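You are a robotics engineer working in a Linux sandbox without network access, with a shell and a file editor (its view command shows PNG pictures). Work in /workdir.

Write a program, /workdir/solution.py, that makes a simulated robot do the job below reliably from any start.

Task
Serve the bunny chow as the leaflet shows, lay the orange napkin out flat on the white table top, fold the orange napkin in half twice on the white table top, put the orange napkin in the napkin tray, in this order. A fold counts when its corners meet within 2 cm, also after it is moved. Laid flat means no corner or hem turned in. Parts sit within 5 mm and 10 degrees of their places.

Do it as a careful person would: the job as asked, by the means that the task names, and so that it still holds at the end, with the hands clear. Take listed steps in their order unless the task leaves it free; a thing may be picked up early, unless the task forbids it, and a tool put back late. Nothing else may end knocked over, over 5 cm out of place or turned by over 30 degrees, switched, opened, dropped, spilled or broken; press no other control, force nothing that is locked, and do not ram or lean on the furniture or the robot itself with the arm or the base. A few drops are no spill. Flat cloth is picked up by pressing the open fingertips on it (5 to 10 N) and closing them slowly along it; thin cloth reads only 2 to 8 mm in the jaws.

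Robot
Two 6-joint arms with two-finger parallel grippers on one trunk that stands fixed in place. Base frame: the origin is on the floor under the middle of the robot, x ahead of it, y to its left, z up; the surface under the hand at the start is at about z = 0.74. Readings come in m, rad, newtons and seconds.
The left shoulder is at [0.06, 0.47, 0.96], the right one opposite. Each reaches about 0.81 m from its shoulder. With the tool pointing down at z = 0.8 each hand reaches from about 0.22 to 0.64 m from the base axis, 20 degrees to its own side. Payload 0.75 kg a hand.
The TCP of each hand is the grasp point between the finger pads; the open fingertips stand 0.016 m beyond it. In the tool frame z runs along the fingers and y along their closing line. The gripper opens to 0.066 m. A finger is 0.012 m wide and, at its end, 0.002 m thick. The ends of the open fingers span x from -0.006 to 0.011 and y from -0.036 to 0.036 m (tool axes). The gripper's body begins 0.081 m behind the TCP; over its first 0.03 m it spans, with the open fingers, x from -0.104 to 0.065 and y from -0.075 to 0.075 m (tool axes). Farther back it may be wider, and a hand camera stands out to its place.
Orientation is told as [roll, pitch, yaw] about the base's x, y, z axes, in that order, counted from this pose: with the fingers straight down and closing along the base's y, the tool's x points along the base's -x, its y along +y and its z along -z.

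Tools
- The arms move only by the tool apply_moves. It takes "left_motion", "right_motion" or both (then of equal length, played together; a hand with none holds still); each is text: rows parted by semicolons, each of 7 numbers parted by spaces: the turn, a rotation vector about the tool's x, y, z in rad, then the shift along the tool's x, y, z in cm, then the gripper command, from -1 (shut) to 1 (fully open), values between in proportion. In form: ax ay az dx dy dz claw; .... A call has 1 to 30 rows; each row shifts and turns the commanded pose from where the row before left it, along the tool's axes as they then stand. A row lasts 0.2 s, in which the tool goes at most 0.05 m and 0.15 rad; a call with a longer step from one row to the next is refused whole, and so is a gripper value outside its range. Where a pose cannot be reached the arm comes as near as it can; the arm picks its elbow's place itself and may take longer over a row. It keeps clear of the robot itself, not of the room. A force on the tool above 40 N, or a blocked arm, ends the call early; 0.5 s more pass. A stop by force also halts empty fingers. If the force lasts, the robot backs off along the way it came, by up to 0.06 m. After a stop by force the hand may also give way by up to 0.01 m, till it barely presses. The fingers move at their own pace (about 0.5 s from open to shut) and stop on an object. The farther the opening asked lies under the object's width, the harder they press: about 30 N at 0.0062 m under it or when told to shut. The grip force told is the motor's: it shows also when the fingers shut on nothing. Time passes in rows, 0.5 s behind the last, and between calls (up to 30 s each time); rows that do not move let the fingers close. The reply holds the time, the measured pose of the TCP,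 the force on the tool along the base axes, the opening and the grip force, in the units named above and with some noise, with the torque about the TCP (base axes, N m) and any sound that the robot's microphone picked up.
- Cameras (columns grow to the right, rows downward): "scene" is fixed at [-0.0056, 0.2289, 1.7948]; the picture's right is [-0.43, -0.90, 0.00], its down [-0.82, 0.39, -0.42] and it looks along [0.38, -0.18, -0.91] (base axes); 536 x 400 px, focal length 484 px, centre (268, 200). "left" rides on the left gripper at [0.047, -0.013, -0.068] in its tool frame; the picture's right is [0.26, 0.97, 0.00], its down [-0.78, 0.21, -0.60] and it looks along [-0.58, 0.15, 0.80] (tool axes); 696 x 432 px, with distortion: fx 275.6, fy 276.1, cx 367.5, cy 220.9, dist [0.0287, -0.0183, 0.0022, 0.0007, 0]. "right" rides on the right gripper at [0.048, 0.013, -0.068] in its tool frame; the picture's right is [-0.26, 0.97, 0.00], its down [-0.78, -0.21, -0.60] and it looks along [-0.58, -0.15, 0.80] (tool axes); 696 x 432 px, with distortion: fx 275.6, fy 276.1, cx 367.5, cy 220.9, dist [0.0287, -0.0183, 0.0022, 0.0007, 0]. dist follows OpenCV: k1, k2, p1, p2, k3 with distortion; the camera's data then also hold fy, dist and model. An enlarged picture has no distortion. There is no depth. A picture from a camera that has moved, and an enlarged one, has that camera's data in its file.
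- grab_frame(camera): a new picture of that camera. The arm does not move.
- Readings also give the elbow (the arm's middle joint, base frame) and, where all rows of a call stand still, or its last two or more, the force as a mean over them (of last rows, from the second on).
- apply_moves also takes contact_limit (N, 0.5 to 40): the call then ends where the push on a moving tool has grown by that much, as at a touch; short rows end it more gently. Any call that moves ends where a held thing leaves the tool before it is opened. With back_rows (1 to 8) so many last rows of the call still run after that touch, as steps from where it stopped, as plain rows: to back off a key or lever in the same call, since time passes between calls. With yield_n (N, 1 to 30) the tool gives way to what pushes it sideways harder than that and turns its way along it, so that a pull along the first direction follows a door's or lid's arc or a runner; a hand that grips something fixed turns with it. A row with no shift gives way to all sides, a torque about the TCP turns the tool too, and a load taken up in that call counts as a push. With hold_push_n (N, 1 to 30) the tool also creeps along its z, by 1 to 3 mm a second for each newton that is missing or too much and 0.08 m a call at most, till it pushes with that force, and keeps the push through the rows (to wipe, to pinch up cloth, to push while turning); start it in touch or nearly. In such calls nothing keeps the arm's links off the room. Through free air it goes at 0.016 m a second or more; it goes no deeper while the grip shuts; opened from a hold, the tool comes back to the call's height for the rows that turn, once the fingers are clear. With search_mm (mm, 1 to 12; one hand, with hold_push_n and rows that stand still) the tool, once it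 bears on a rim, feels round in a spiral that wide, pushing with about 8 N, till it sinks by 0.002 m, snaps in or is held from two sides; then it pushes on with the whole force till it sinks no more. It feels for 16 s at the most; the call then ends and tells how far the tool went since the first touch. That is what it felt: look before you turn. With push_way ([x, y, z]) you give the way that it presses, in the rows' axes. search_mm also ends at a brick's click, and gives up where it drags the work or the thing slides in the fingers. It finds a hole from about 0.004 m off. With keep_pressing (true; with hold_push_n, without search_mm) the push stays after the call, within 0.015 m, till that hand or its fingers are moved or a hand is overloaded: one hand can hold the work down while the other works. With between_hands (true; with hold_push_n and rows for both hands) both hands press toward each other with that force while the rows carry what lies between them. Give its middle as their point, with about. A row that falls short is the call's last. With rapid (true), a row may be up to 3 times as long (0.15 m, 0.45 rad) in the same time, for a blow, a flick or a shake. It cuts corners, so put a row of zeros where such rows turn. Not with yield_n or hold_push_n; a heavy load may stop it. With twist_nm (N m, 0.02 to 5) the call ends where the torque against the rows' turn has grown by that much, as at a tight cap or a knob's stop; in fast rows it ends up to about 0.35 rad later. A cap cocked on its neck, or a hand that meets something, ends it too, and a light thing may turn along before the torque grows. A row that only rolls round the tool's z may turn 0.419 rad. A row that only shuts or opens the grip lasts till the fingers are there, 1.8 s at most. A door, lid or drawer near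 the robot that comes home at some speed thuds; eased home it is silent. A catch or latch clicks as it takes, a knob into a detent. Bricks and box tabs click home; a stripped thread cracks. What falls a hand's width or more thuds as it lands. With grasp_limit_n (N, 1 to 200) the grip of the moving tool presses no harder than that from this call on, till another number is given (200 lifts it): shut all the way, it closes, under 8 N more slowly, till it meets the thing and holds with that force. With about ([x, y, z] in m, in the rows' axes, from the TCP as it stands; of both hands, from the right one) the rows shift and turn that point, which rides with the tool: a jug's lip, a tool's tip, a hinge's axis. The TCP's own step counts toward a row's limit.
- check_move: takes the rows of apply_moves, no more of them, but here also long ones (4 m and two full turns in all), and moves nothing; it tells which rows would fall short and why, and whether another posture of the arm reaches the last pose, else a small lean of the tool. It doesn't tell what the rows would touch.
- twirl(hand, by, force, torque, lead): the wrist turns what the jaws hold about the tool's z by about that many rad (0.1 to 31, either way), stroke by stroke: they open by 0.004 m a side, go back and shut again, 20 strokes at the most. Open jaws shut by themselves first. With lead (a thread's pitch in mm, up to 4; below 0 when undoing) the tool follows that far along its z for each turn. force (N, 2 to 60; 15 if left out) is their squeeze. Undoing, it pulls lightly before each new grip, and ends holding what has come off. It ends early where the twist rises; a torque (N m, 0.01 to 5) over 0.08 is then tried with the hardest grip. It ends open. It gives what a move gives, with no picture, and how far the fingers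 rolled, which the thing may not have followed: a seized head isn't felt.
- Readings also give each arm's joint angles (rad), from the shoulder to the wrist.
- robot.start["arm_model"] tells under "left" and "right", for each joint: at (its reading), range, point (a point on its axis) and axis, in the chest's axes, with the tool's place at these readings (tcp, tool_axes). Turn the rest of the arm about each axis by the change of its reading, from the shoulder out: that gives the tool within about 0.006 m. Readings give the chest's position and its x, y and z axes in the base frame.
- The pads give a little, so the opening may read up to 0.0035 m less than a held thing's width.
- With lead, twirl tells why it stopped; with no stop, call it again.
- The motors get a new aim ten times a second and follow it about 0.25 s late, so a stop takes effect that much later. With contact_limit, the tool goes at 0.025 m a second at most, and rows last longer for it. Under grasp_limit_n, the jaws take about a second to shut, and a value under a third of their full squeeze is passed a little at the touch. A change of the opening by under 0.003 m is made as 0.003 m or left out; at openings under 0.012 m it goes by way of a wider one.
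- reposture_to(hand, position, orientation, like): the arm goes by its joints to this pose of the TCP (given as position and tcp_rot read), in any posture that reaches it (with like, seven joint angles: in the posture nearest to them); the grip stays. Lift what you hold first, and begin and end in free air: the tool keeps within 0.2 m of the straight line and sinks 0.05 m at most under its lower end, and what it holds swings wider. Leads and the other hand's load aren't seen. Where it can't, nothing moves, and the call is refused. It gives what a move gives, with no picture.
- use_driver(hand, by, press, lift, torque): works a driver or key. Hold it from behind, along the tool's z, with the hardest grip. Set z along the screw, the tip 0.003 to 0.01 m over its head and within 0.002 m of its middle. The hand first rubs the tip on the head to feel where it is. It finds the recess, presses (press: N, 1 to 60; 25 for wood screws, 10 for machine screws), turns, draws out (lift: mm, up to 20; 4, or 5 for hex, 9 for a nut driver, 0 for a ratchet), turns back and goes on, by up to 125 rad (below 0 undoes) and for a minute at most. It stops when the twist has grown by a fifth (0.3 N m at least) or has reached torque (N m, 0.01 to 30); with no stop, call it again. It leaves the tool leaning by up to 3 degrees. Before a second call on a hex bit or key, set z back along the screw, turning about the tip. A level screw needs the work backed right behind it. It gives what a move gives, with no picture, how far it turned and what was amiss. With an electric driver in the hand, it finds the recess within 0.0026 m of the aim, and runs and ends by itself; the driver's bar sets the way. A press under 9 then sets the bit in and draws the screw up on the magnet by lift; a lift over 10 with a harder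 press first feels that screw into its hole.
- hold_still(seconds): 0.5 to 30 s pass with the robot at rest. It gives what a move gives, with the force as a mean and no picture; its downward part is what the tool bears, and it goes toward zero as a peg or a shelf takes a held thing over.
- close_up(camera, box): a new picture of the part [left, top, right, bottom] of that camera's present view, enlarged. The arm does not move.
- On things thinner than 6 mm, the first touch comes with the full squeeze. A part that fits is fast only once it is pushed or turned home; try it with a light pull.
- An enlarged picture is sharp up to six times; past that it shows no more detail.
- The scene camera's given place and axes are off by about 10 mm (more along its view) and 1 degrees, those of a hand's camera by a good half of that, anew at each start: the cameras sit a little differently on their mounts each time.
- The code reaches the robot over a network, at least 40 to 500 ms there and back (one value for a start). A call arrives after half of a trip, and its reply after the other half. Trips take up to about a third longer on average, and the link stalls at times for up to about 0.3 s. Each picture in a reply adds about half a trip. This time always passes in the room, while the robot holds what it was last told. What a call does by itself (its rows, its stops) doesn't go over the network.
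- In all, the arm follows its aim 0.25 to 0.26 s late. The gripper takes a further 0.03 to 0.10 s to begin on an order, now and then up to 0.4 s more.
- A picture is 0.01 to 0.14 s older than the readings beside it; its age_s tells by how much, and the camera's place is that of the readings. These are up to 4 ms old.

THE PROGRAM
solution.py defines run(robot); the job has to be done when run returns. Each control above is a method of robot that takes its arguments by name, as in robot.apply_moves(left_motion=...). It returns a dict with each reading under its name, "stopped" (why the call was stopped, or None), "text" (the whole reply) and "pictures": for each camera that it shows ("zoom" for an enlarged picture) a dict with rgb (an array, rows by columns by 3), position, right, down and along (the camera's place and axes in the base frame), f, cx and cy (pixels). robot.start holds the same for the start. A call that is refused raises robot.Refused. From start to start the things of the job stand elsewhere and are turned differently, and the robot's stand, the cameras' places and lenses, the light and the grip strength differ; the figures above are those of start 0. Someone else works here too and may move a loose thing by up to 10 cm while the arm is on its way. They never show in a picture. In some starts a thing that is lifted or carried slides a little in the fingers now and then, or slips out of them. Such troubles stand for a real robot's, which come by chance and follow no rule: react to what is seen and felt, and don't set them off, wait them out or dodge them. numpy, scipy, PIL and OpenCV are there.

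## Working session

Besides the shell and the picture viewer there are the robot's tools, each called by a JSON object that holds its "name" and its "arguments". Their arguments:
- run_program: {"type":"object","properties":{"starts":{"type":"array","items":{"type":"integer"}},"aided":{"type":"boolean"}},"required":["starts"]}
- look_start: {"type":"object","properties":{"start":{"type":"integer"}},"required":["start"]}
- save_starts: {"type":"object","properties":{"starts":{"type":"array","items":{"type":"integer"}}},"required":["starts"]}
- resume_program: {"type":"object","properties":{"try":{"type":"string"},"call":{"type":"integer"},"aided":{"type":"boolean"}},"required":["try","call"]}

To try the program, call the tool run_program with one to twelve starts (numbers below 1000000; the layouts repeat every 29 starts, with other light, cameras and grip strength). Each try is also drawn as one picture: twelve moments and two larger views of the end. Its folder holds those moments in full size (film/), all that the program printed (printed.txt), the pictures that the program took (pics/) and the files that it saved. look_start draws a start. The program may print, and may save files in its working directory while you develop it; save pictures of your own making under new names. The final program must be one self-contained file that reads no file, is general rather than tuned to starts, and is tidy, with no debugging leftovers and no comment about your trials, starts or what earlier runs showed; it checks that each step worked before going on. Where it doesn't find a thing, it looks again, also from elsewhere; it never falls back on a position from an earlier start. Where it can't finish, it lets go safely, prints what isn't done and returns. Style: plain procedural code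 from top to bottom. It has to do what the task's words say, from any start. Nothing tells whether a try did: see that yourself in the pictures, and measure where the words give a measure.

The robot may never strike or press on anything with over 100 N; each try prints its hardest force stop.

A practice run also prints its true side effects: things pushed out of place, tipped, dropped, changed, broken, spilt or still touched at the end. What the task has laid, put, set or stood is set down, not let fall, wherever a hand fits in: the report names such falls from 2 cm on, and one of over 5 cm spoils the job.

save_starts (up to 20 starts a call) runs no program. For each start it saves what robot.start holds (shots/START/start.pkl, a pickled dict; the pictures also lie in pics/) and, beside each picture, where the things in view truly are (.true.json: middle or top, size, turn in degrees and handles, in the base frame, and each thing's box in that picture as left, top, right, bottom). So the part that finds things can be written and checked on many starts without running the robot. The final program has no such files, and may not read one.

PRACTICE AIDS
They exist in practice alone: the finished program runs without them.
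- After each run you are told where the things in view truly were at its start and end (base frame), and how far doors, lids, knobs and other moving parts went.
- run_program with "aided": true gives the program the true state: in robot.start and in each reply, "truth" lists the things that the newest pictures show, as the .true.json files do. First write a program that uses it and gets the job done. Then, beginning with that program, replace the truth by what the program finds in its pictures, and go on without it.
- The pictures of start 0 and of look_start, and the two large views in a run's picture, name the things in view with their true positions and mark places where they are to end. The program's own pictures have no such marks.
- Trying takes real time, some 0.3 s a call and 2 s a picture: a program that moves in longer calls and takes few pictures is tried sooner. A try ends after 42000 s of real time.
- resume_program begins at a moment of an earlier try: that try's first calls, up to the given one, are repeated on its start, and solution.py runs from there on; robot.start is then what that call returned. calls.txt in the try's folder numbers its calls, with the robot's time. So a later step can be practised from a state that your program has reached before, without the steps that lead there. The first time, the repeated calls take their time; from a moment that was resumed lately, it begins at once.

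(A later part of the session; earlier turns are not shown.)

```bash
cd /workdir && ls src && wc -l src/*.py && cat src/p8_fold.py
```

```text
p1_arms.py
p2_sight.py
p3_survey.py
p4_room.py
p5_serve.py
p6_board.py
p7_napkin.py
p8_fold.py
p9_run.py
   285 src/p1_arms.py
   447 src/p2_sight.py
   165 src/p3_survey.py
   125 src/p4_room.py
   457 src/p5_serve.py
    72 src/p6_board.py
   301 src/p7_napkin.py
   168 src/p8_fold.py
    71 src/p9_run.py
  2091 total


# ---------------------------------------------------------------- folding

# The napkin is pinched along its middle and lifted, so that its halves hang together; then it is laid down, crease first.
# The way down: how far the fingertips have gone on, their height, and the hand's tilt.
LAYING = np.array([(0.0, 0.162, 0.15), (0.015, 0.135, 0.2), (0.06, 0.115, 0.3), (0.11, 0.075, 0.45), (0.15, 0.03, 0.6), (0.18, 0.012, 0.65)])
ENTERING = np.array([(-0.15, 0.16, 0.1), (-0.09, 0.135, 0.2), (-0.03, 0.11, 0.3), (0.025, 0.07, 0.45), (0.05, 0.04, 0.55), (0.06, 0.022, 0.6)])
FOLD_OPENING = 0.062
TRAY_LEVEL = 0.011
V = dict(lift=0.008, open1=0.048, force1=7.0, force2=8.0, loose1=0.013, loose2=0.013, open2=0.052, aside=0.0, regrip=(0.034, 0.3, 0.012))


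def tipped(pose, forward, angle):
    """This pose, rolled so that the finger that leads in this direction is the lower one."""
    return pose - [0, 0, 0, angle * np.sign(attitude(pose)[:2, 1] @ forward), 0, 0]


def route_of(grip, forward, steps):
    """The poses of a hand that goes from this grip through these steps of [ahead, height, tilt]."""
    return np.array([tipped(grip + np.r_[ahead * forward, height, 0, 0, 0], forward, tilt) for ahead, height, tilt in steps])


def route_cost(hand, route):
    return awkwardness(hand, np.array(route), np.full(len(route), 0.024), ["heap"]).sum()


def pinch_ridge(poses, opening, force, loose):
    """Gather a ridge under the pressing fingertips, then ease off and take hold of it.  True if all hands hold it."""
    glide({hand: raised(pose, 0.04) for hand, pose in poses.items()}, pace=0.015, opening=opening, grasp_limit_n=200)
    lower(poses, [0.022, 0.01, 0.003])
    press(poses, force, 0.012)
    print('   touch', [(((where(h) - poses[h]) * 1e3).round(1)[:3], round(push_felt(h), 1)) for h in poses], end='')  #D
    set_opening(poses, loose, int((opening - loose) / 0.006) + 1)
    stack('   gathered')  #D
    creep({hand: raised(pose, V['lift']) for hand, pose in poses.items()})
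    print('   lift', [round((where(h)[2] - TABLE) * 1e3, 1) for h in poses], end='')  #D
    return shut(poses)


def shut(hands):
    for _ in range(4):
        set_opening(hands, 0.0)
        if all(JOB["reply"][hand + "_grasp_force"] > 15 for hand in hands):
            break
    print(' gap', [gap(h) for h in hands])  #D
    return holds(hands)


def lay_down(routes, forward):
    """Draw the hanging napkin down along these routes, let go of its crease and slip the fingers off it."""
    glide({hand: route[:2] for hand, route in routes.items()}, pace=0.015)
    stack('   hang')  #D
    glide({hand: route[2:4] for hand, route in routes.items()}, pace=0.015)
    stack('   mid')  #D
    glide({hand: route[4:] for hand, route in routes.items()}, pace=0.012)
    stack('   low'); print('      z', [round((where(h)[2] - TABLE) * 1e3) for h in routes], [gap(h) for h in routes])  #D
    set_opening(routes, 0.02, 2)
    glide({hand: [route[-1] + np.r_[0.02 * forward, 0.018, 0, 0, 0], route[-1] + np.r_[0.035 * forward, 0.06, 0, 0, 0]] for hand, route in routes.items()}, pace=0.012)
    for hand in routes:
        renew_aim(hand)
    stack('   off')  #D
    JOB["cloth"] = np.mean([route[-1, :2] for route in routes.values()], 0) - 0.055 * forward + circle(0.1)


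def fold(grips, forward, back, layers):
    """Lift the napkin by these pinches on its middle and lay it down in this direction, beginning so far back."""
    stack('FOLD %d %s' % (layers, forward.round(2)), forward)  #D
    steps = np.vstack([(0.0, 0.162, 0.1), LAYING - [back, 0, 0]])
    routes = {hand: route_of(grip, forward, steps) for hand, grip in grips.items()}
    print('   cost', [round(route_cost(h, routes[h]), 1) for h in routes])  #D
    hover(grips)
    held = pinch_ridge(grips, *((V['open1'], V['force1'], V['loose1']) if layers == 1 else (V['open2'], V['force2'], V['loose2'])))
    stack('   pinched')  #D
    if not held:
        smooth_down(grips)
        return False
    lay_down(routes, forward)
    return True


def first_fold(corners):
    """Both hands take the middles of the side hems, and lay the napkin down towards the robot."""
    forward, grips = unit((corners[[1, 2]] - corners[[0, 3]])[:, :2].sum(0)), {}
    for hand, (near, far) in zip(HANDS, (corners[[1, 0], :2], corners[[2, 3], :2])):
        point = laid([0.1475, -SIDE[hand] * 0.018], np.r_[near, heading(far - near)])
        grips[hand] = cloth_pose(hand, point, 0.0, heading(forward) + SIDE[hand] * np.pi / 2, FOLD_OPENING, -0.15)[0]
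    return fold(grips, forward, 0.52 - corners[:, 0].mean(), 1)


def second_fold(corners):
    """The left hand takes the middle of the folded napkin, and lays it down towards the tray."""
    forward = unit((corners[[0, 1]] - corners[[3, 2]])[:, :2].sum(0))
    grip = unwound("left", [*laid([0.0, -V['aside']], np.r_[corners[:, :2].mean(0), heading(forward)]), TABLE, 0.0, 0.0, heading(forward) - np.pi / 2])
    return fold({"left": grip}, forward, 0.05, 2)


def lies_in_layers(layers):
    """Look at the napkin.  Gives its corners if it lies as a clean rectangle of so many layers, else None."""
    views = see_napkin()
    if views is None:
        return None
    corners = spread_corners(views)
    sides = np.sort(length(corners[:, :2] - np.roll(corners[:, :2], 1, 0)))
    excess = sides - NAPKIN / np.repeat([min(layers, 2), max(layers / 2, 1)], 2)
    nap('L%d share %.3f %s %s' % (layers, cloth_share(), corners[:, 3].round(2), (excess * 1e3).round())); topmap('L%d' % layers, views, cloth_box()[:2], marks=corners[:, :2])  #D
    return corners if excess.min() > -0.03 and excess.max() < 0.016 and 0.88 < layers * cloth_share() < 1.08 else None


def plan_carry(corners):
    """The grip on the middle of the last crease, the route from there into the tray, and the way in."""
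    outward = unit((corners[[0, 1]] - corners[[3, 2]])[:, :2].sum(0))
    opening, tilt, inset = V['regrip']
    point, plans = corners[:, :2].mean(0) + (0.0735 - inset) * outward, []
    grip = unwound("left", [*point, TABLE, 0.0, 0.0, heading(outward) - np.pi / 2])
    for entry in PLACE["tray"][2] + np.arange(4) * np.pi / 2:
        swing = wrap(entry - heading(outward))
        route = route_of(np.r_[PLACE["tray"][:2], grip[2:5], grip[5] + swing], way(entry), ENTERING)
        route = np.vstack([route_of(grip, outward, [(0.0, 0.165, 0.1)]), route])
        plans.append((route_cost("left", route) + 3 * abs(swing), route, way(entry)))
    print('   carry costs', [round(p[0]) for p in plans], PLACE['tray'])  #D
    return raised(tipped(grip, outward, tilt), opening / 2 * tilt), *min(plans, key=lambda plan: plan[0])[1:]


def see_in_tray():
    """Look into the tray.  Gives the outline of the napkin there, or None."""
    views = [look_at("left", PLACE["tray"][:2] + [ahead, 0.0], 0.33) for ahead in (0.02, -0.06)]
    measure(views[1], "tray", 0.0)
    points = at_height(grid(PLACE["tray"][:2] - 0.18, PLACE["tray"][:2] + 0.18, 0.002), TABLE + TRAY_LEVEL)
    JOB["cloth"] = largest_piece(np.nan_to_num(from_above(views, [likeness(view, "cloth on wood") for view in views], points)) > 0.5, points)
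    topmap('tray', views, PLACE['tray'], .16, marks=[] if JOB['cloth'] is None else JOB['cloth'][::15]); rel('TRAY')  #D
    return JOB["cloth"]


def square_in_tray():
    """Slide the napkin under two fingertips until it lies within the tray's rim.  True once it is seen to."""
    for tries_left in (3, 2, 1, 0):
        if see_in_tray() is None:
            return False
        box, reach = cloth_box(), np.abs(own_frame(PLACE["tray"], JOB["cloth"])).max()
        print('   in tray', own_frame(PLACE['tray'], box[:2]).round(3), np.degrees(wrap(PLACE["tray"][2] - box[2], np.pi / 2)).round(), reach.round(3))  #D
        if reach < 0.092 or not tries_left:
            return reach < 0.1
        start = np.r_[at_height(box, TABLE + TRAY_LEVEL), 0.0, 0.0, 0.0]
        end = np.r_[at_height(PLACE["tray"], TABLE + TRAY_LEVEL), 0.0, 0.0, wrap(PLACE["tray"][2] - box[2], np.pi / 2)]
        slide([{"left": pose} for pose in np.linspace(start, end, 3)], OPENING)


def put_in_tray():
    """Take the folded napkin by its last crease, which keeps its layers together, and draw it into the tray."""
    hand = "left"
    measure(look_at(hand, PLACE["tray"], 0.3), "tray", 0.14)
    corners = lies_in_layers(4)
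    if corners is None:
        return False
    grip, route, entry = plan_carry(corners)
    hover({hand: grip})
    glide({hand: raised(grip, 0.04)}, pace=0.015, opening=V['regrip'][0])
    lower({hand: grip}, [0.022, 0.01, 0.003])
    press([hand], 3.0, 0.006)
    stack('   astride'); snap('astride', 'left')  #D
    set_opening([hand], 0.013, 4)
    if not shut([hand]):
        smooth_down({hand: grip})
        return False
    stack('   gripped'); snap('gripped', 'left')  #D
    lay_down({hand: route}, entry)
    return square_in_tray()
```

```bash
cd /workdir && cat src/p1_arms.py
```

```text
"""Serve the bunny chow, spread the napkin, fold it twice and put it in its tray.

Lengths are in metres, angles in radians.  A pose of a hand is
[x, y, z, roll, pitch, yaw], with x, y, z the point between its fingertips.
"""
import cv2
import numpy as np
from scipy import ndimage
from scipy.optimize import least_squares
from scipy.spatial.transform import Rotation

HANDS = ("left", "right")
SIDE = {"left": 1.0, "right": -1.0}
TABLE = 0.74
OPENING = 0.066
TIP = np.array([0.0035, 0.0, 0.016])
DOWN = np.diag([-1.0, 1.0, -1.0])
FLANGE = np.array([[0.0, 0.0, 1.0], [0.0, 1.0, 0.0], [-1.0, 0.0, 0.0]])
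UPPER_ARM, ELBOW_BEND, FOREARM, WRIST = np.hypot(0.3, 0.06), np.arctan2(0.06, 0.3), 0.3, 0.2
JOINT_LOW = np.array([-2.9, -1.7, 0.2, -2.0, 0.22, -2.9])
JOINT_HIGH = np.array([2.9, 1.15, 2.95, 2.0, 2.1, 2.9])
# A first guess of how far each joint trails its command when it runs backward and forward.
TRAIL = np.array([[-0.002, -0.015, -0.008, -0.002, -0.005, -0.002], [0.002, 0.0, 0.0, 0.002, 0.0, 0.002]])

JOB = {}     # the robot, its last reply and the steps that are done
ARM = {}     # for each hand: its calibration and what it was last told
PLACE = {}   # for each thing: [x, y, yaw], as last seen
LEVEL = {}   # for each thing that is not on the table top itself: the height of its underside


# ---------------------------------------------------------------- geometry

def turn(axis, angle):
    """Rotation matrices about the x (0), y (1) or z (2) axis."""
    angle = np.asarray(angle, float)
    i, j = (axis + 1) % 3, (axis + 2) % 3
    m = np.zeros(angle.shape + (3, 3))
    m[..., axis, axis] = 1.0
    m[..., i, i] = m[..., j, j] = np.cos(angle)
    m[..., j, i] = np.sin(angle)
    m[..., i, j] = -np.sin(angle)
    return m


def spin(vector):
    return Rotation.from_rotvec(vector).as_matrix()


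def spin_of(matrix):
    return Rotation.from_matrix(matrix).as_rotvec()


def wrap(angle, period=2 * np.pi):
    return (angle + period / 2) % period - period / 2


def length(v):
    return np.linalg.norm(v, axis=-1)


def unit(v):
    return v / np.maximum(length(v), 1e-9)[..., None]


def heading(v):
    return np.arctan2(v[..., 1], v[..., 0])


def way(angle):
    return np.stack([np.cos(angle), np.sin(angle)], -1)


def at_height(xy, z):
    xy = np.asarray(xy, float)[..., :2]
    return np.concatenate([xy, np.broadcast_to(z, xy.shape[:-1])[..., None]], -1)


def attitude(pose):
    """The tool's axes (as columns) at these poses."""
    return turn(2, pose[..., 5]) @ turn(1, pose[..., 4]) @ turn(0, pose[..., 3]) @ DOWN


def make_pose(hand, point, axes):
    """The pose with this point and these axes, its yaw on the turn the wrist can take."""
    pose = np.r_[point, Rotation.from_matrix(axes @ DOWN).as_euler("xyz")]
    outward = bearing(hand, point)
    pose[5] = outward + wrap(pose[5] - outward)
    return pose


def raised(pose, by):
    return pose + np.array([0, 0, by, 0, 0, 0])


def other(hand):
    return "right" if hand == "left" else "left"


# ---------------------------------------------------------------- arms

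def bearing(hand, point):
    return heading(np.asarray(point)[..., :2] - ARM[hand]["shoulder"][:2])


def forward(hand, q):
    """TCP and tool axes for these joint angles."""
    waist = turn(2, q[..., 0])
    upper = waist @ turn(1, q[..., 1] + ELBOW_BEND)
    fore = waist @ turn(1, q[..., 1] + q[..., 2] - np.pi / 2)
    axes = fore @ turn(0, q[..., 3]) @ turn(1, q[..., 4]) @ turn(0, q[..., 5]) @ FLANGE
    tcp = UPPER_ARM * upper[..., 2] + FOREARM * fore[..., 0] + WRIST * axes[..., 2]
    return ARM[hand]["shoulder"] + tcp, axes


def inverse(hand, tcp, axes, longest=UPPER_ARM + FOREARM - 1e-4):
    """Joint angles, elbow up; a pose beyond reach gives the arm stretched towards it."""
    w = tcp - WRIST * axes[..., 2] - ARM[hand]["shoulder"]
    span = np.minimum(length(w), longest)
    rise = np.arctan2(length(w[..., :2]), w[..., 2])
    upper = rise - np.arccos((UPPER_ARM ** 2 + span ** 2 - FOREARM ** 2) / (2 * UPPER_ARM * span))
    fore = np.arctan2(UPPER_ARM * np.cos(upper) - span * np.cos(rise),
                      span * np.sin(rise) - UPPER_ARM * np.sin(upper))
    m = np.swapaxes(turn(2, heading(w)) @ turn(1, fore), -1, -2) @ axes @ FLANGE.T
    return np.stack([heading(w), upper - ELBOW_BEND, fore - upper + ELBOW_BEND + np.pi / 2,
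                     np.arctan2(m[..., 1, 0], -m[..., 2, 0]), np.arccos(np.clip(m[..., 0, 0], -1, 1)),
                     np.arctan2(m[..., 0, 1], m[..., 0, 2])], -1)


def joints_for(hand, pose):
    """The joint readings at which the fingertips truly are at this pose."""
    fault, axes = ARM[hand]["fault"], attitude(pose)
    return inverse(hand, pose[..., :3] - axes @ TIP - fault[6:9], axes, 0.602) - fault[:6]


def true_tool(hand, q, fault):
    """True TCP and axes at these readings.  A fault holds the six joint offsets,
    the shift of the arm's foot, and the shift and turn of the hand's camera."""
    tcp, axes = forward(hand, q + fault[:6])
    return tcp + fault[6:9], axes


def reachable(hand, pose):
    q = joints_for(hand, pose)
    bend = q[..., 2] + ARM[hand]["fault"][2]
    return ((q > JOINT_LOW) & (q < JOINT_HIGH)).all(-1) & (bend > 0.46)


def read_tool(hand, reply):
    angles = np.r_[0.0, 0.0, 0.0, reply[hand + "_tcp_rot"]]
    return np.array(reply[hand + "_position"], float), attitude(angles)


def read_joints(hand):
    return inverse(hand, *read_tool(hand, JOB["reply"]))


def where(hand):
    """The pose at which the fingertips are now."""
    tcp, axes = true_tool(hand, read_joints(hand), ARM[hand]["fault"])
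    return make_pose(hand, tcp + axes @ TIP, axes)


def gap(hand):
    return JOB["reply"][hand + "_finger_gap"]


def begin(robot):
    for state in (JOB, ARM, PLACE, LEVEL):
        state.clear()
    JOB.update(robot=robot, reply=robot.start, done=[])
    for hand in HANDS:
        tcp, axes = read_tool(hand, robot.start)
        picture = robot.start["pictures"][hand]
        shoulder = np.add(robot.start["chest position"], robot.start["arm_model"][hand]["point"][1])
        ARM[hand] = dict(shoulder=shoulder, fault=np.zeros(15), lead=np.zeros(6), trail=TRAIL.copy(), aim=(tcp, axes),
                         opening=gap(hand), white=None, drifted=True,
                         mount=(axes.T @ (picture["position"] - tcp), axes.T @ camera_axes(picture)))
        ARM[hand]["goal"] = where(hand)


def learn_trail(hand, commands, before):
    """Note how far the joints that ran in this move trail their commands."""
    q = read_joints(hand)
    last_step = commands[-1] - commands[max(len(commands) - 4, 0)]
    for trail, sign in zip(ARM[hand]["trail"], (-1, 1)):
        ran = (sign * (q - before) > 0.008) & (sign * last_step > 0.003)
        trail += 0.35 * np.clip(commands[-1] - q - trail, -0.015, 0.015) * ran


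def play(paths, **options):
    """Run rows of [pose, opening] for one or both hands.  True if nothing stopped them."""
    count = max(len(path) for path in paths.values())
    for first in range(0, count, 30):
        motions, commands = {}, {}
        for hand, path in paths.items():
            arm = ARM[hand]
            part = np.asarray(path)[np.minimum(np.arange(first, min(first + 30, count)), len(path) - 1)]
            commands[hand] = np.vstack([inverse(hand, *arm["aim"]), joints_for(hand, part[:, :6]) + arm["lead"]])
            aims = [arm["aim"], *zip(*forward(hand, commands[hand][1:]))]
            rows = [np.r_[spin_of(a.T @ b), a.T @ (q - p) * 100, np.clip(2 * opening / OPENING - 1, -1, 1)]
                    for (p, a), (q, b), opening in zip(aims, aims[1:], part[:, 6])]
            motions[hand + "_motion"] = ";".join(" ".join("%.5f" % v for v in row) for row in rows)
            arm.update(aim=aims[-1], goal=part[-1, :6], opening=part[-1, 6])
        before = {hand: read_joints(hand) for hand in paths}
        reply = JOB["reply"] = JOB["robot"].apply_moves(**motions, **options)
        for hand in paths:
            if reply["stopped"] or "hold_push_n" in options or any(key.startswith(hand + " hand") for key in reply):
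                ARM[hand].update(aim=read_tool(hand, reply), goal=where(hand), lead=np.zeros(6), drifted=True)
            else:
                learn_trail(hand, commands[hand], before[hand])
        if reply["stopped"]:
            return False
    return True


def line(start, end, count, opening):
    """Rows from one pose to another that set off and arrive gently."""
    s = np.arange(1, count + 1) / count
    s = 0.5 * s + 0.25 * (1 - np.cos(np.pi * s))
    return np.c_[start + s[:, None] * (end - start), np.full(count, opening)]


def glide(routes, pace=0.03, opening=None, fine=False, **options):
    """Take the hands together through their lists of poses, by pace per row.
    A fine move keeps the lead that was learnt against the joints' friction."""
    routes = {hand: np.vstack([ARM[hand]["goal"], route]) for hand, route in routes.items()}
    paths = {hand: [] for hand in routes}
    for leg in range(max(len(route) for route in routes.values()) - 1):
        ends = {hand: route[np.minimum([leg, leg + 1], len(route) - 1)] for hand, route in routes.items()}
        count = max(max(length(b[:3] - a[:3]) / pace, length(b[3:] - a[3:]) / min(0.1, 5 * pace))
                    for a, b in ends.values())
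        for hand, (a, b) in ends.items():
            width = ARM[hand]["opening"] if opening is None else opening
            paths[hand].extend(line(a, b, int(count) + 1, width))
    if not fine:
        for hand in routes:
            ARM[hand]["lead"] = np.zeros(6)
    return play(paths, **options)


def creep(poses, pace=0.008):
    """A short, exact move: the command runs ahead of each joint by as much as that joint will trail it."""
    for hand, pose in poses.items():
        arm, q = ARM[hand], read_joints(hand)
        to_go, lag = joints_for(hand, pose) - q, inverse(hand, *arm["aim"]) - q
        back, forth = 0.7 * arm["trail"] + 0.3 * arm["trail"].mean(0)
        lead = np.where(to_go > 0.0015, np.maximum(lag, forth), np.where(to_go < -0.0015, np.minimum(lag, back), lag))
        arm["lead"] = np.clip(lead, -0.06, 0.06)
    return glide(poses, pace, fine=True)


def trim(hands, within, tries=3):
    """Correct these hands sideways, at the height they have got to."""
    for _ in range(tries):
        misses = {hand: where(hand) - ARM[hand]["goal"] for hand in hands}
        astray = {hand: raised(ARM[hand]["goal"], miss[2]) for hand, miss in misses.items()
                  if length(miss[:2]) > within or length(wrap(miss[3:])) > 0.02}
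        if not astray:
            return
        creep(astray)


def renew_aim(hand):
    """After a touch the commanded pose is known only roughly: set it anew, in free air."""
    arm = ARM[hand]
    if arm["drifted"]:
        tcp, axes = arm["aim"]
        try:
            JOB["reply"] = JOB["robot"].reposture_to(
                hand=hand, position=tcp.tolist(), like=JOB["reply"][hand + "_joint angles"],
                orientation=Rotation.from_matrix(axes @ DOWN).as_euler("xyz").tolist())
            arm["drifted"] = False
        except JOB["robot"].Refused:
            pass


def set_opening(hands, opening, rows=1, **options):
    """Move the fingers to this opening in so many rows, with the hands still."""
    steps = np.arange(1, rows + 1) / rows
    return play({hand: [np.r_[ARM[hand]["goal"], gap(hand) + s * (opening - gap(hand))] for s in steps]
                 for hand in hands}, **options)


def rest_pose(hand):
    return np.array([0.3, 0.46 * SIDE[hand], 1.0, 0.0, 0.0, 0.0])
```

```bash
cd /workdir && cat src/p7_napkin.py
```

```text
# ---------------------------------------------------------------- seeing the napkin

def cloth_map(views, middle, radius, step):
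    """A grid of points on the table, and how much each looks like the napkin; NaN where it is not seen."""
    points = at_height(grid(middle - radius, middle + radius, step), TABLE + 0.002)
    like = from_above(views, [likeness(view, "cloth") for view in views], points)
    for name in ("board", "tray"):
        like[distance_to(name, points)[0] < 0.004] = 0.0
    return points[..., :2], like


def find_corners(views, middle, radius, step=0.002):
    """Square corners of the cloth that lie flat on the table, as rows of [x, y, the way inward, score]."""
    half = int(0.04 / step)
    points, like = cloth_map(views, middle, radius + half * step, step)
    like, points = np.nan_to_num(like, nan=0.5), points[half:-half, half:-half]
    offsets, angles, scores = grid((-half * step,) * 2, ((half + 0.5) * step,) * 2, step), np.arange(0, 2 * np.pi, 0.08), []
    for angle in angles:
        u, v = offsets @ way(angle - np.pi / 4), offsets @ way(angle + np.pi / 4)
        zones = [(like, (np.minimum(u, v) > 0.001) & (np.maximum(u, v) < 0.009))]
        for across, along in ((u, v), (v, u)):
            zones += [(image, (np.abs(across - side) < 0.002) & (np.abs(along - 0.018) < 0.018)) for image, side in ((like, 0.003), (1 - like, -0.003))]
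        scores.append(np.prod([cv2.matchTemplate(image, (zone / zone.sum()).astype(np.float32), cv2.TM_CCORR) for image, zone in zones], 0))
    best, inward = np.max(scores, 0), angles[np.argmax(scores, 0)]
    peaks = (best == ndimage.maximum_filter(best, half)) & (best > 0.3)
    return np.c_[points[peaks], inward[peaks], best[peaks]][np.argsort(-best[peaks])]


def see_napkin():
    """Look down on the napkin until all of its outline has been seen.  Gives the pictures, or None."""
    for shift in (None, 0.03, -0.04):
        if shift or JOB["cloth"] is None:
            for hand in HANDS:
                travel(hand, overview_poses(hand, (shift or 0.0) * SIDE[hand])[0])
            JOB["cloth"] = find_cloth(overview(HANDS, shift or 0.0), (0.15, -0.4), (0.8, 0.7))
        if JOB["cloth"] is None:
            continue
        middle = (JOB["cloth"].min(0) + JOB["cloth"].max(0)) / 2
        views, targets = [], [middle + [0.06, -0.03], middle + [-0.06, 0.0]]
        while targets and len(views) < 5:
            views.append(look_at("left", targets.pop(), 0.35))
            JOB["cloth"] = find_cloth(views, middle - 0.3, middle + 0.3, 0.002)
            if JOB["cloth"] is not None and not targets:
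                around = JOB["cloth"] + 0.012 * unit(JOB["cloth"] - JOB["cloth"].mean(0))
                hidden = np.isnan(from_above(views, [likeness(view, "table") for view in views], at_height(around[None], TABLE))[0])
                targets = [around[hidden][hidden.sum() // 2]] if hidden.sum() > 2 else []
        if JOB["cloth"] is not None:
            return views
    return None


DIAGONAL = 0.416


def cloth_box():
    """The middle and the turn of the smallest rectangle around the napkin."""
    middle, _, degrees = cv2.minAreaRect((JOB["cloth"] * 1000).astype(np.float32))
    return np.r_[np.array(middle) / 1000, wrap(np.radians(degrees), np.pi / 2)]


def cloth_share():
    """The share of its full area that the napkin covers."""
    return cv2.contourArea((JOB["cloth"] * 1000).astype(np.float32)) / (1000 * NAPKIN) ** 2


def spread_corners(views):
    """The corners of the spread napkin: far left, near left, near right, far right.
    For one that is turned in, the middle of the fold stands in with a score of 0."""
    box = cloth_box()
    found, corners = find_corners(views, box[:2], 0.24), []
    for outward in box[2] + np.pi / 4 + np.arange(4) * np.pi / 2:
        out, aside = own_frame(np.r_[box[:2], outward], JOB["cloth"]).T
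        tip = JOB["cloth"][out.argmax()]
        near = found[(length(found[:, :2] - tip) < 0.016) & (np.abs(wrap(found[:, 2] - outward - np.pi)) < 0.5)]
        corners.append(near[0] if len(near) else np.r_[JOB["cloth"][(out - 0.25 * np.abs(aside)).argmax()], outward + np.pi, 0.0])
    return np.array(corners)


def blunt_corners():
    """Where the napkin's outline juts out, as rows like those of find_corners: a corner may be turned in there."""
    hull = cv2.approxPolyDP(cv2.convexHull((JOB["cloth"] * 1000).astype(np.float32)), 11, True)[:, 0] / 1000
    inward = unit(np.roll(hull, 1, 0) - hull) + unit(np.roll(hull, -1, 0) - hull)
    return np.c_[hull, heading(inward), 0.1 * length(inward)][length(inward) > 0.7]


def corner_pair(views):
    """Two corners that seem to be the ends of the far hem, by hand, or None."""
    if cloth_share() > 0.6:
        return dict(zip(HANDS, spread_corners(views)[[0, 3]]))
    found = find_corners(views, JOB["cloth"].mean(0), 0.24)[:8]
    found = np.vstack([found, *(corner for corner in blunt_corners() if (length(found[:, :2] - corner[:2]) > 0.03).all())])
    print('   found', found.round(2).tolist())  #D
    pairs = [(a[3] + b[3] + 6 * min(length(a[:2] - b[:2]), 0.24) + a[1] - b[1] + 5 * (a[0] + b[0]), i, j)
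             for i, a in enumerate(found) for j, b in enumerate(found) if a[1] > b[1] and 0.13 < length(a[:2] - b[:2]) < NAPKIN + 0.02]
    return dict(zip(HANDS, found[list(max(pairs)[1:])])) if pairs else None


# ---------------------------------------------------------------- handling the napkin

PINCH = 0.036
LEAN = -0.45


def cloth_pose(hand, point, height, yaw, opening=0.0, lean=0.0):
    """The pose nearest to this lean that reaches this point with this yaw, and its cost.  For a pinch, the fingertips are level."""
    angles = combinations(np.arange(-0.9, 0.91, 0.075) if opening < PINCH / 2 else [0.0], np.arange(-0.9, 0.91, 0.075), [yaw])
    poses = unwound(hand, np.c_[np.tile(at_height(point, TABLE + height), (len(angles), 1)), angles])
    cost = awkwardness(hand, poses, np.full(len(poses), opening), ["heap"]) + (angles[:, :2] - [0, lean]) ** 2 @ [4 + 800 * opening, 4]
    return poses[cost.argmin()], cost.min()


def holds(hands):
    return all(gap(hand) > 0.001 for hand in hands)


def pinch(poses, opening=PINCH, force=7.0):
    """Press the open fingertips on the cloth and close them slowly along it.  True if all hands hold it."""
    glide({hand: raised(pose, 0.04) for hand, pose in poses.items()}, pace=0.015, opening=opening, grasp_limit_n=200)
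    lower(poses, [0.022, 0.01, 0.003])
    press(poses, force, 0.012)
    print('   touch', [(((where(h) - poses[h]) * 1e3).round(1)[:3], round(push_felt(h), 1)) for h in poses], end='')  #D
    set_opening(poses, 0.013, int(opening / 0.008) + 1)
    for _ in range(4):
        set_opening(poses, 0.0)
        if all(JOB["reply"][hand + "_grasp_force"] > 15 for hand in poses):
            break
    print(' gap', [gap(h) for h in poses])  #D
    return holds(poses)


def lift_off(hands, height=0.07):
    glide({hand: raised(where(hand), height) for hand in hands}, pace=0.015)
    for hand in hands:
        renew_aim(hand)


def smooth_down(poses, shift=(0.0, 0.0)):
    """Set the pinched cloth down, and stroke the pinch flat with the fingers, which open as the hands go on by this shift."""
    lower(poses, [0.014, 0.003])
    press(poses, 4.0, 0.012)
    steps = np.linspace(0.3, 1, 8)[:, None]
    play({hand: np.r_[ARM[hand]["goal"], 0.0] + steps * np.r_[shift, 0, 0, 0, 0, PINCH + 0.01] for hand in poses})
    lift_off(poses)


def hover(poses):
    """Bring the open hands over these poses; a hand that has none goes out of the way."""
    for hand in HANDS:
        if hand not in poses:
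            park(hand)
    for hand in sorted(poses, key=lambda hand: abs(ARM[hand]["goal"][1])):
        travel(hand, raised(backed(poses[hand], 0.06), 0.02), OPENING, skip=["heap"])


def closer_corner(hand, corner):
    """A corner as this hand's own camera shows it; the corner as given if only cloth is seen there, else None."""
    view = look(hand)
    found = find_corners([view], corner[:2], 0.02)
    if len(found) and found[0, 3] > 0.45 and abs(wrap(found[0, 2] - corner[2])) < 0.5:
        print('   corner', hand, (found[0] - corner).round(3))  #D
        return found[0]
    like = np.nan_to_num(cloth_map([view], corner[:2] + 0.03 * way(corner[2]), 0.01, 0.002)[1], nan=1.0).mean()
    print('   no corner', hand, like, found[:1])  #D
    return corner if like > 0.5 else None


def corner_pose(hand, corner):
    """The pose and cost of a pinch at this corner whose ridge runs about along the hem to the other hand."""
    hem, side = corner[2] + SIDE[hand] * np.pi / 4, corner[2] - SIDE[hand] * np.pi / 4
    plans = []
    for twist in np.arange(-0.6, 0.61, 0.15):
        inset = np.array([0.013, 0.005]) + PINCH / 2 * np.abs([np.sin(twist), np.cos(twist)])
        pose, cost = cloth_pose(hand, corner[:2] + inset @ way(np.array([hem, side])), 0.0, hem + twist, PINCH, LEAN)
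        plans.append((pose, cost + 4 * abs(twist)))
    return min(plans, key=lambda plan: plan[1])


def slide(route, opening=0.0):
    """Press the fingertips on the cloth at the first of these poses and slide it along the table through the others."""
    hover(route[0])
    glide({hand: raised(pose, 0.04) for hand, pose in route[0].items()}, pace=0.015, opening=opening)
    lower(route[0], [0.022, 0.012, 0.004])
    for poses in route[1:]:
        press(poses, 4.0, 0.012)
        glide({hand: raised(pose, 0.003) for hand, pose in poses.items()}, pace=0.01, fine=True)
    lift_off(route[0])


def stroke(start, shift):
    """Draw this point of the cloth along the table, with the hand that reaches it best."""
    plans = []
    for hand in HANDS:
        yaw = bearing(hand, start + shift / 2)
        (first, first_cost), (last, last_cost) = (cloth_pose(hand, point, 0.0, yaw) for point in (start, start + shift))
        plans.append((first_cost + last_cost, hand, first, last))
    cost, hand, first, last = min(plans, key=lambda plan: plan[0])
    print('   stroke', hand, round(cost, 1), first[:2], shift)  #D
    if cost < 100:
        slide([{hand: first}, {hand: last}])


def outward_stroke(hand, corner, inward, pull):
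    """The first and last pose of a fingertip that draws this corner outward, from as near to it as the hand reaches."""
    plans = []
    for inset, twist in combinations([0.016, 0.04, 0.07, 0.1], [-0.8, 0.0, 0.8]):
        last, cost = cloth_pose(hand, corner + (inset - pull) * inward, 0.0, bearing(hand, corner) + twist)
        first = last + np.r_[pull * inward, 0, 0, 0, 0]
        plans.append((cost + strain(hand, first) + 150 * inset, first, last))
    print('   pull', hand, round(min(p[0] for p in plans), 1), round(pull, 3))  #D
    return min(plans, key=lambda plan: plan[0])[1:]


def tighten(corners):
    """Draw the ridges out of the spread napkin: two fingertips pull the ends of its slacker diagonal apart."""
    ends = min(corners[[0, 2]], corners[[1, 3]], key=lambda ends: length(ends[0, :2] - ends[1, :2]) - 0.012 * (ends[:, 3].min() == 0))
    across = ends[1, :2] - ends[0, :2]
    pull = np.clip((DIAGONAL - length(across)) / 2 + 0.004, 0.006, 0.028)
    strokes = {hand: outward_stroke(hand, end[:2], SIDE[hand] * unit(across), pull) for hand, end in zip(HANDS, ends)}
    slide([{hand: strokes[hand][step] for hand in HANDS} for step in (0, 1)])


def pair_poses(place, span, ahead, height, opening=0.0):
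    """Both hands, leaning outward, at the ends of a line that runs across this place, so far ahead of it."""
    return {hand: cloth_pose(hand, laid([ahead, SIDE[hand] * span / 2], place), height, place[2] - SIDE[hand] * np.pi / 2, opening, LEAN)[0]
            for hand in HANDS}


def glide_pair(route, pace=0.015):
    glide({hand: [poses[hand] for poses in route] for hand in HANDS}, pace)


def hands_span():
    return length(where("left")[:2] - where("right")[:2])


def stretch(place, span, ahead, height):
    """Part the hands until the cloth between them holds them back.  Gives the span at which it is just taut."""
    for span in np.arange(span + 0.01, 0.33, 0.01):
        creep(pair_poses(place, span, ahead, height))
        if span - hands_span() > 0.004 or not holds(HANDS):
            break
    return hands_span() - 0.004


def hang_and_lay():
    """Lift the napkin by the two corners in hand, let it hang free and draw it down onto its place."""
    place, span = np.r_[JOB["spot"], 0.0], min(0.22, hands_span())
    glide_pair([{hand: raised(where(hand), 0.04) for hand in HANDS}, pair_poses(place, span, -0.11, 0.31)], 0.02)
    span = stretch(place, span, -0.11, 0.31)
    print('   span', span, [gap(h) for h in HANDS]); nap()  #D
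    glide_pair([pair_poses(place, span, ahead, height)
                for ahead, height in ((-0.163, 0.29), (-0.078, 0.188), (0.022, 0.104), (0.128, 0.05))], 0.02)
    glide_pair([pair_poses(place, span, 0.122, 0.02)], 0.01)
    nap()  #D
    smooth_down(pair_poses(place, span, 0.122, 0.0, PINCH / 3), (0.023, 0.0))
    JOB["cloth"] = JOB["spot"] + circle(0.1)


def take_corners(corners):
    """Pinch these corners, each with its hand.  True if both are held."""
    hover({hand: corner_pose(hand, corners[hand])[0] for hand in HANDS})
    seen = {hand: closer_corner(hand, corners[hand]) for hand in HANDS}
    if any(corner is None for corner in seen.values()):
        return False
    poses = {hand: corner_pose(hand, seen[hand])[0] for hand in HANDS}
    print('   take', poses)  #D
    if pinch(poses):
        return True
    smooth_down(poses)
    return False


def lay_flat():
    """Spread the napkin on its place.  Gives its corners once it is seen to lie flat, else None."""
    pulls = lifts = 0
    while lifts < 4:
        views = see_napkin()
        if views is None:
            return None
        corners, share = spread_corners(views), cloth_share()
        slack = DIAGONAL - length(corners[:2, :2] - corners[2:, :2]).min()
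        nap('LAY share %.3f slack %.0f %s' % (share, slack * 1e3, corners[:, 3].round(2))); topmap('lay', views, cloth_box()[:2], marks=corners[:, :2])  #D
        if corners[:, 3].min() > 0 and share > 0.935 - 0.007 * pulls and slack < 0.01 + 0.002 * pulls:
            return corners
        if share > 0.8 and pulls < 4:
            pulls += 1
            tighten(corners)
            continue
        pair, pulls, lifts = corner_pair(views), 0, lifts + 1
        if pair is None:
            return None
        print('   pair', [pair[h].round(3) for h in HANDS])  #D
        hand = max(HANDS, key=lambda hand: corner_pose(hand, pair[hand])[1])
        if corner_pose(hand, pair[hand])[1] > 3:
            start = pair[hand][:2] + 0.02 * way(pair[hand][2])
            stroke(start, np.clip(JOB["spot"] + [0.05, SIDE[hand] * 0.12] - start, -0.08, 0.08))
        elif take_corners(pair):
            hang_and_lay()
    return None
```

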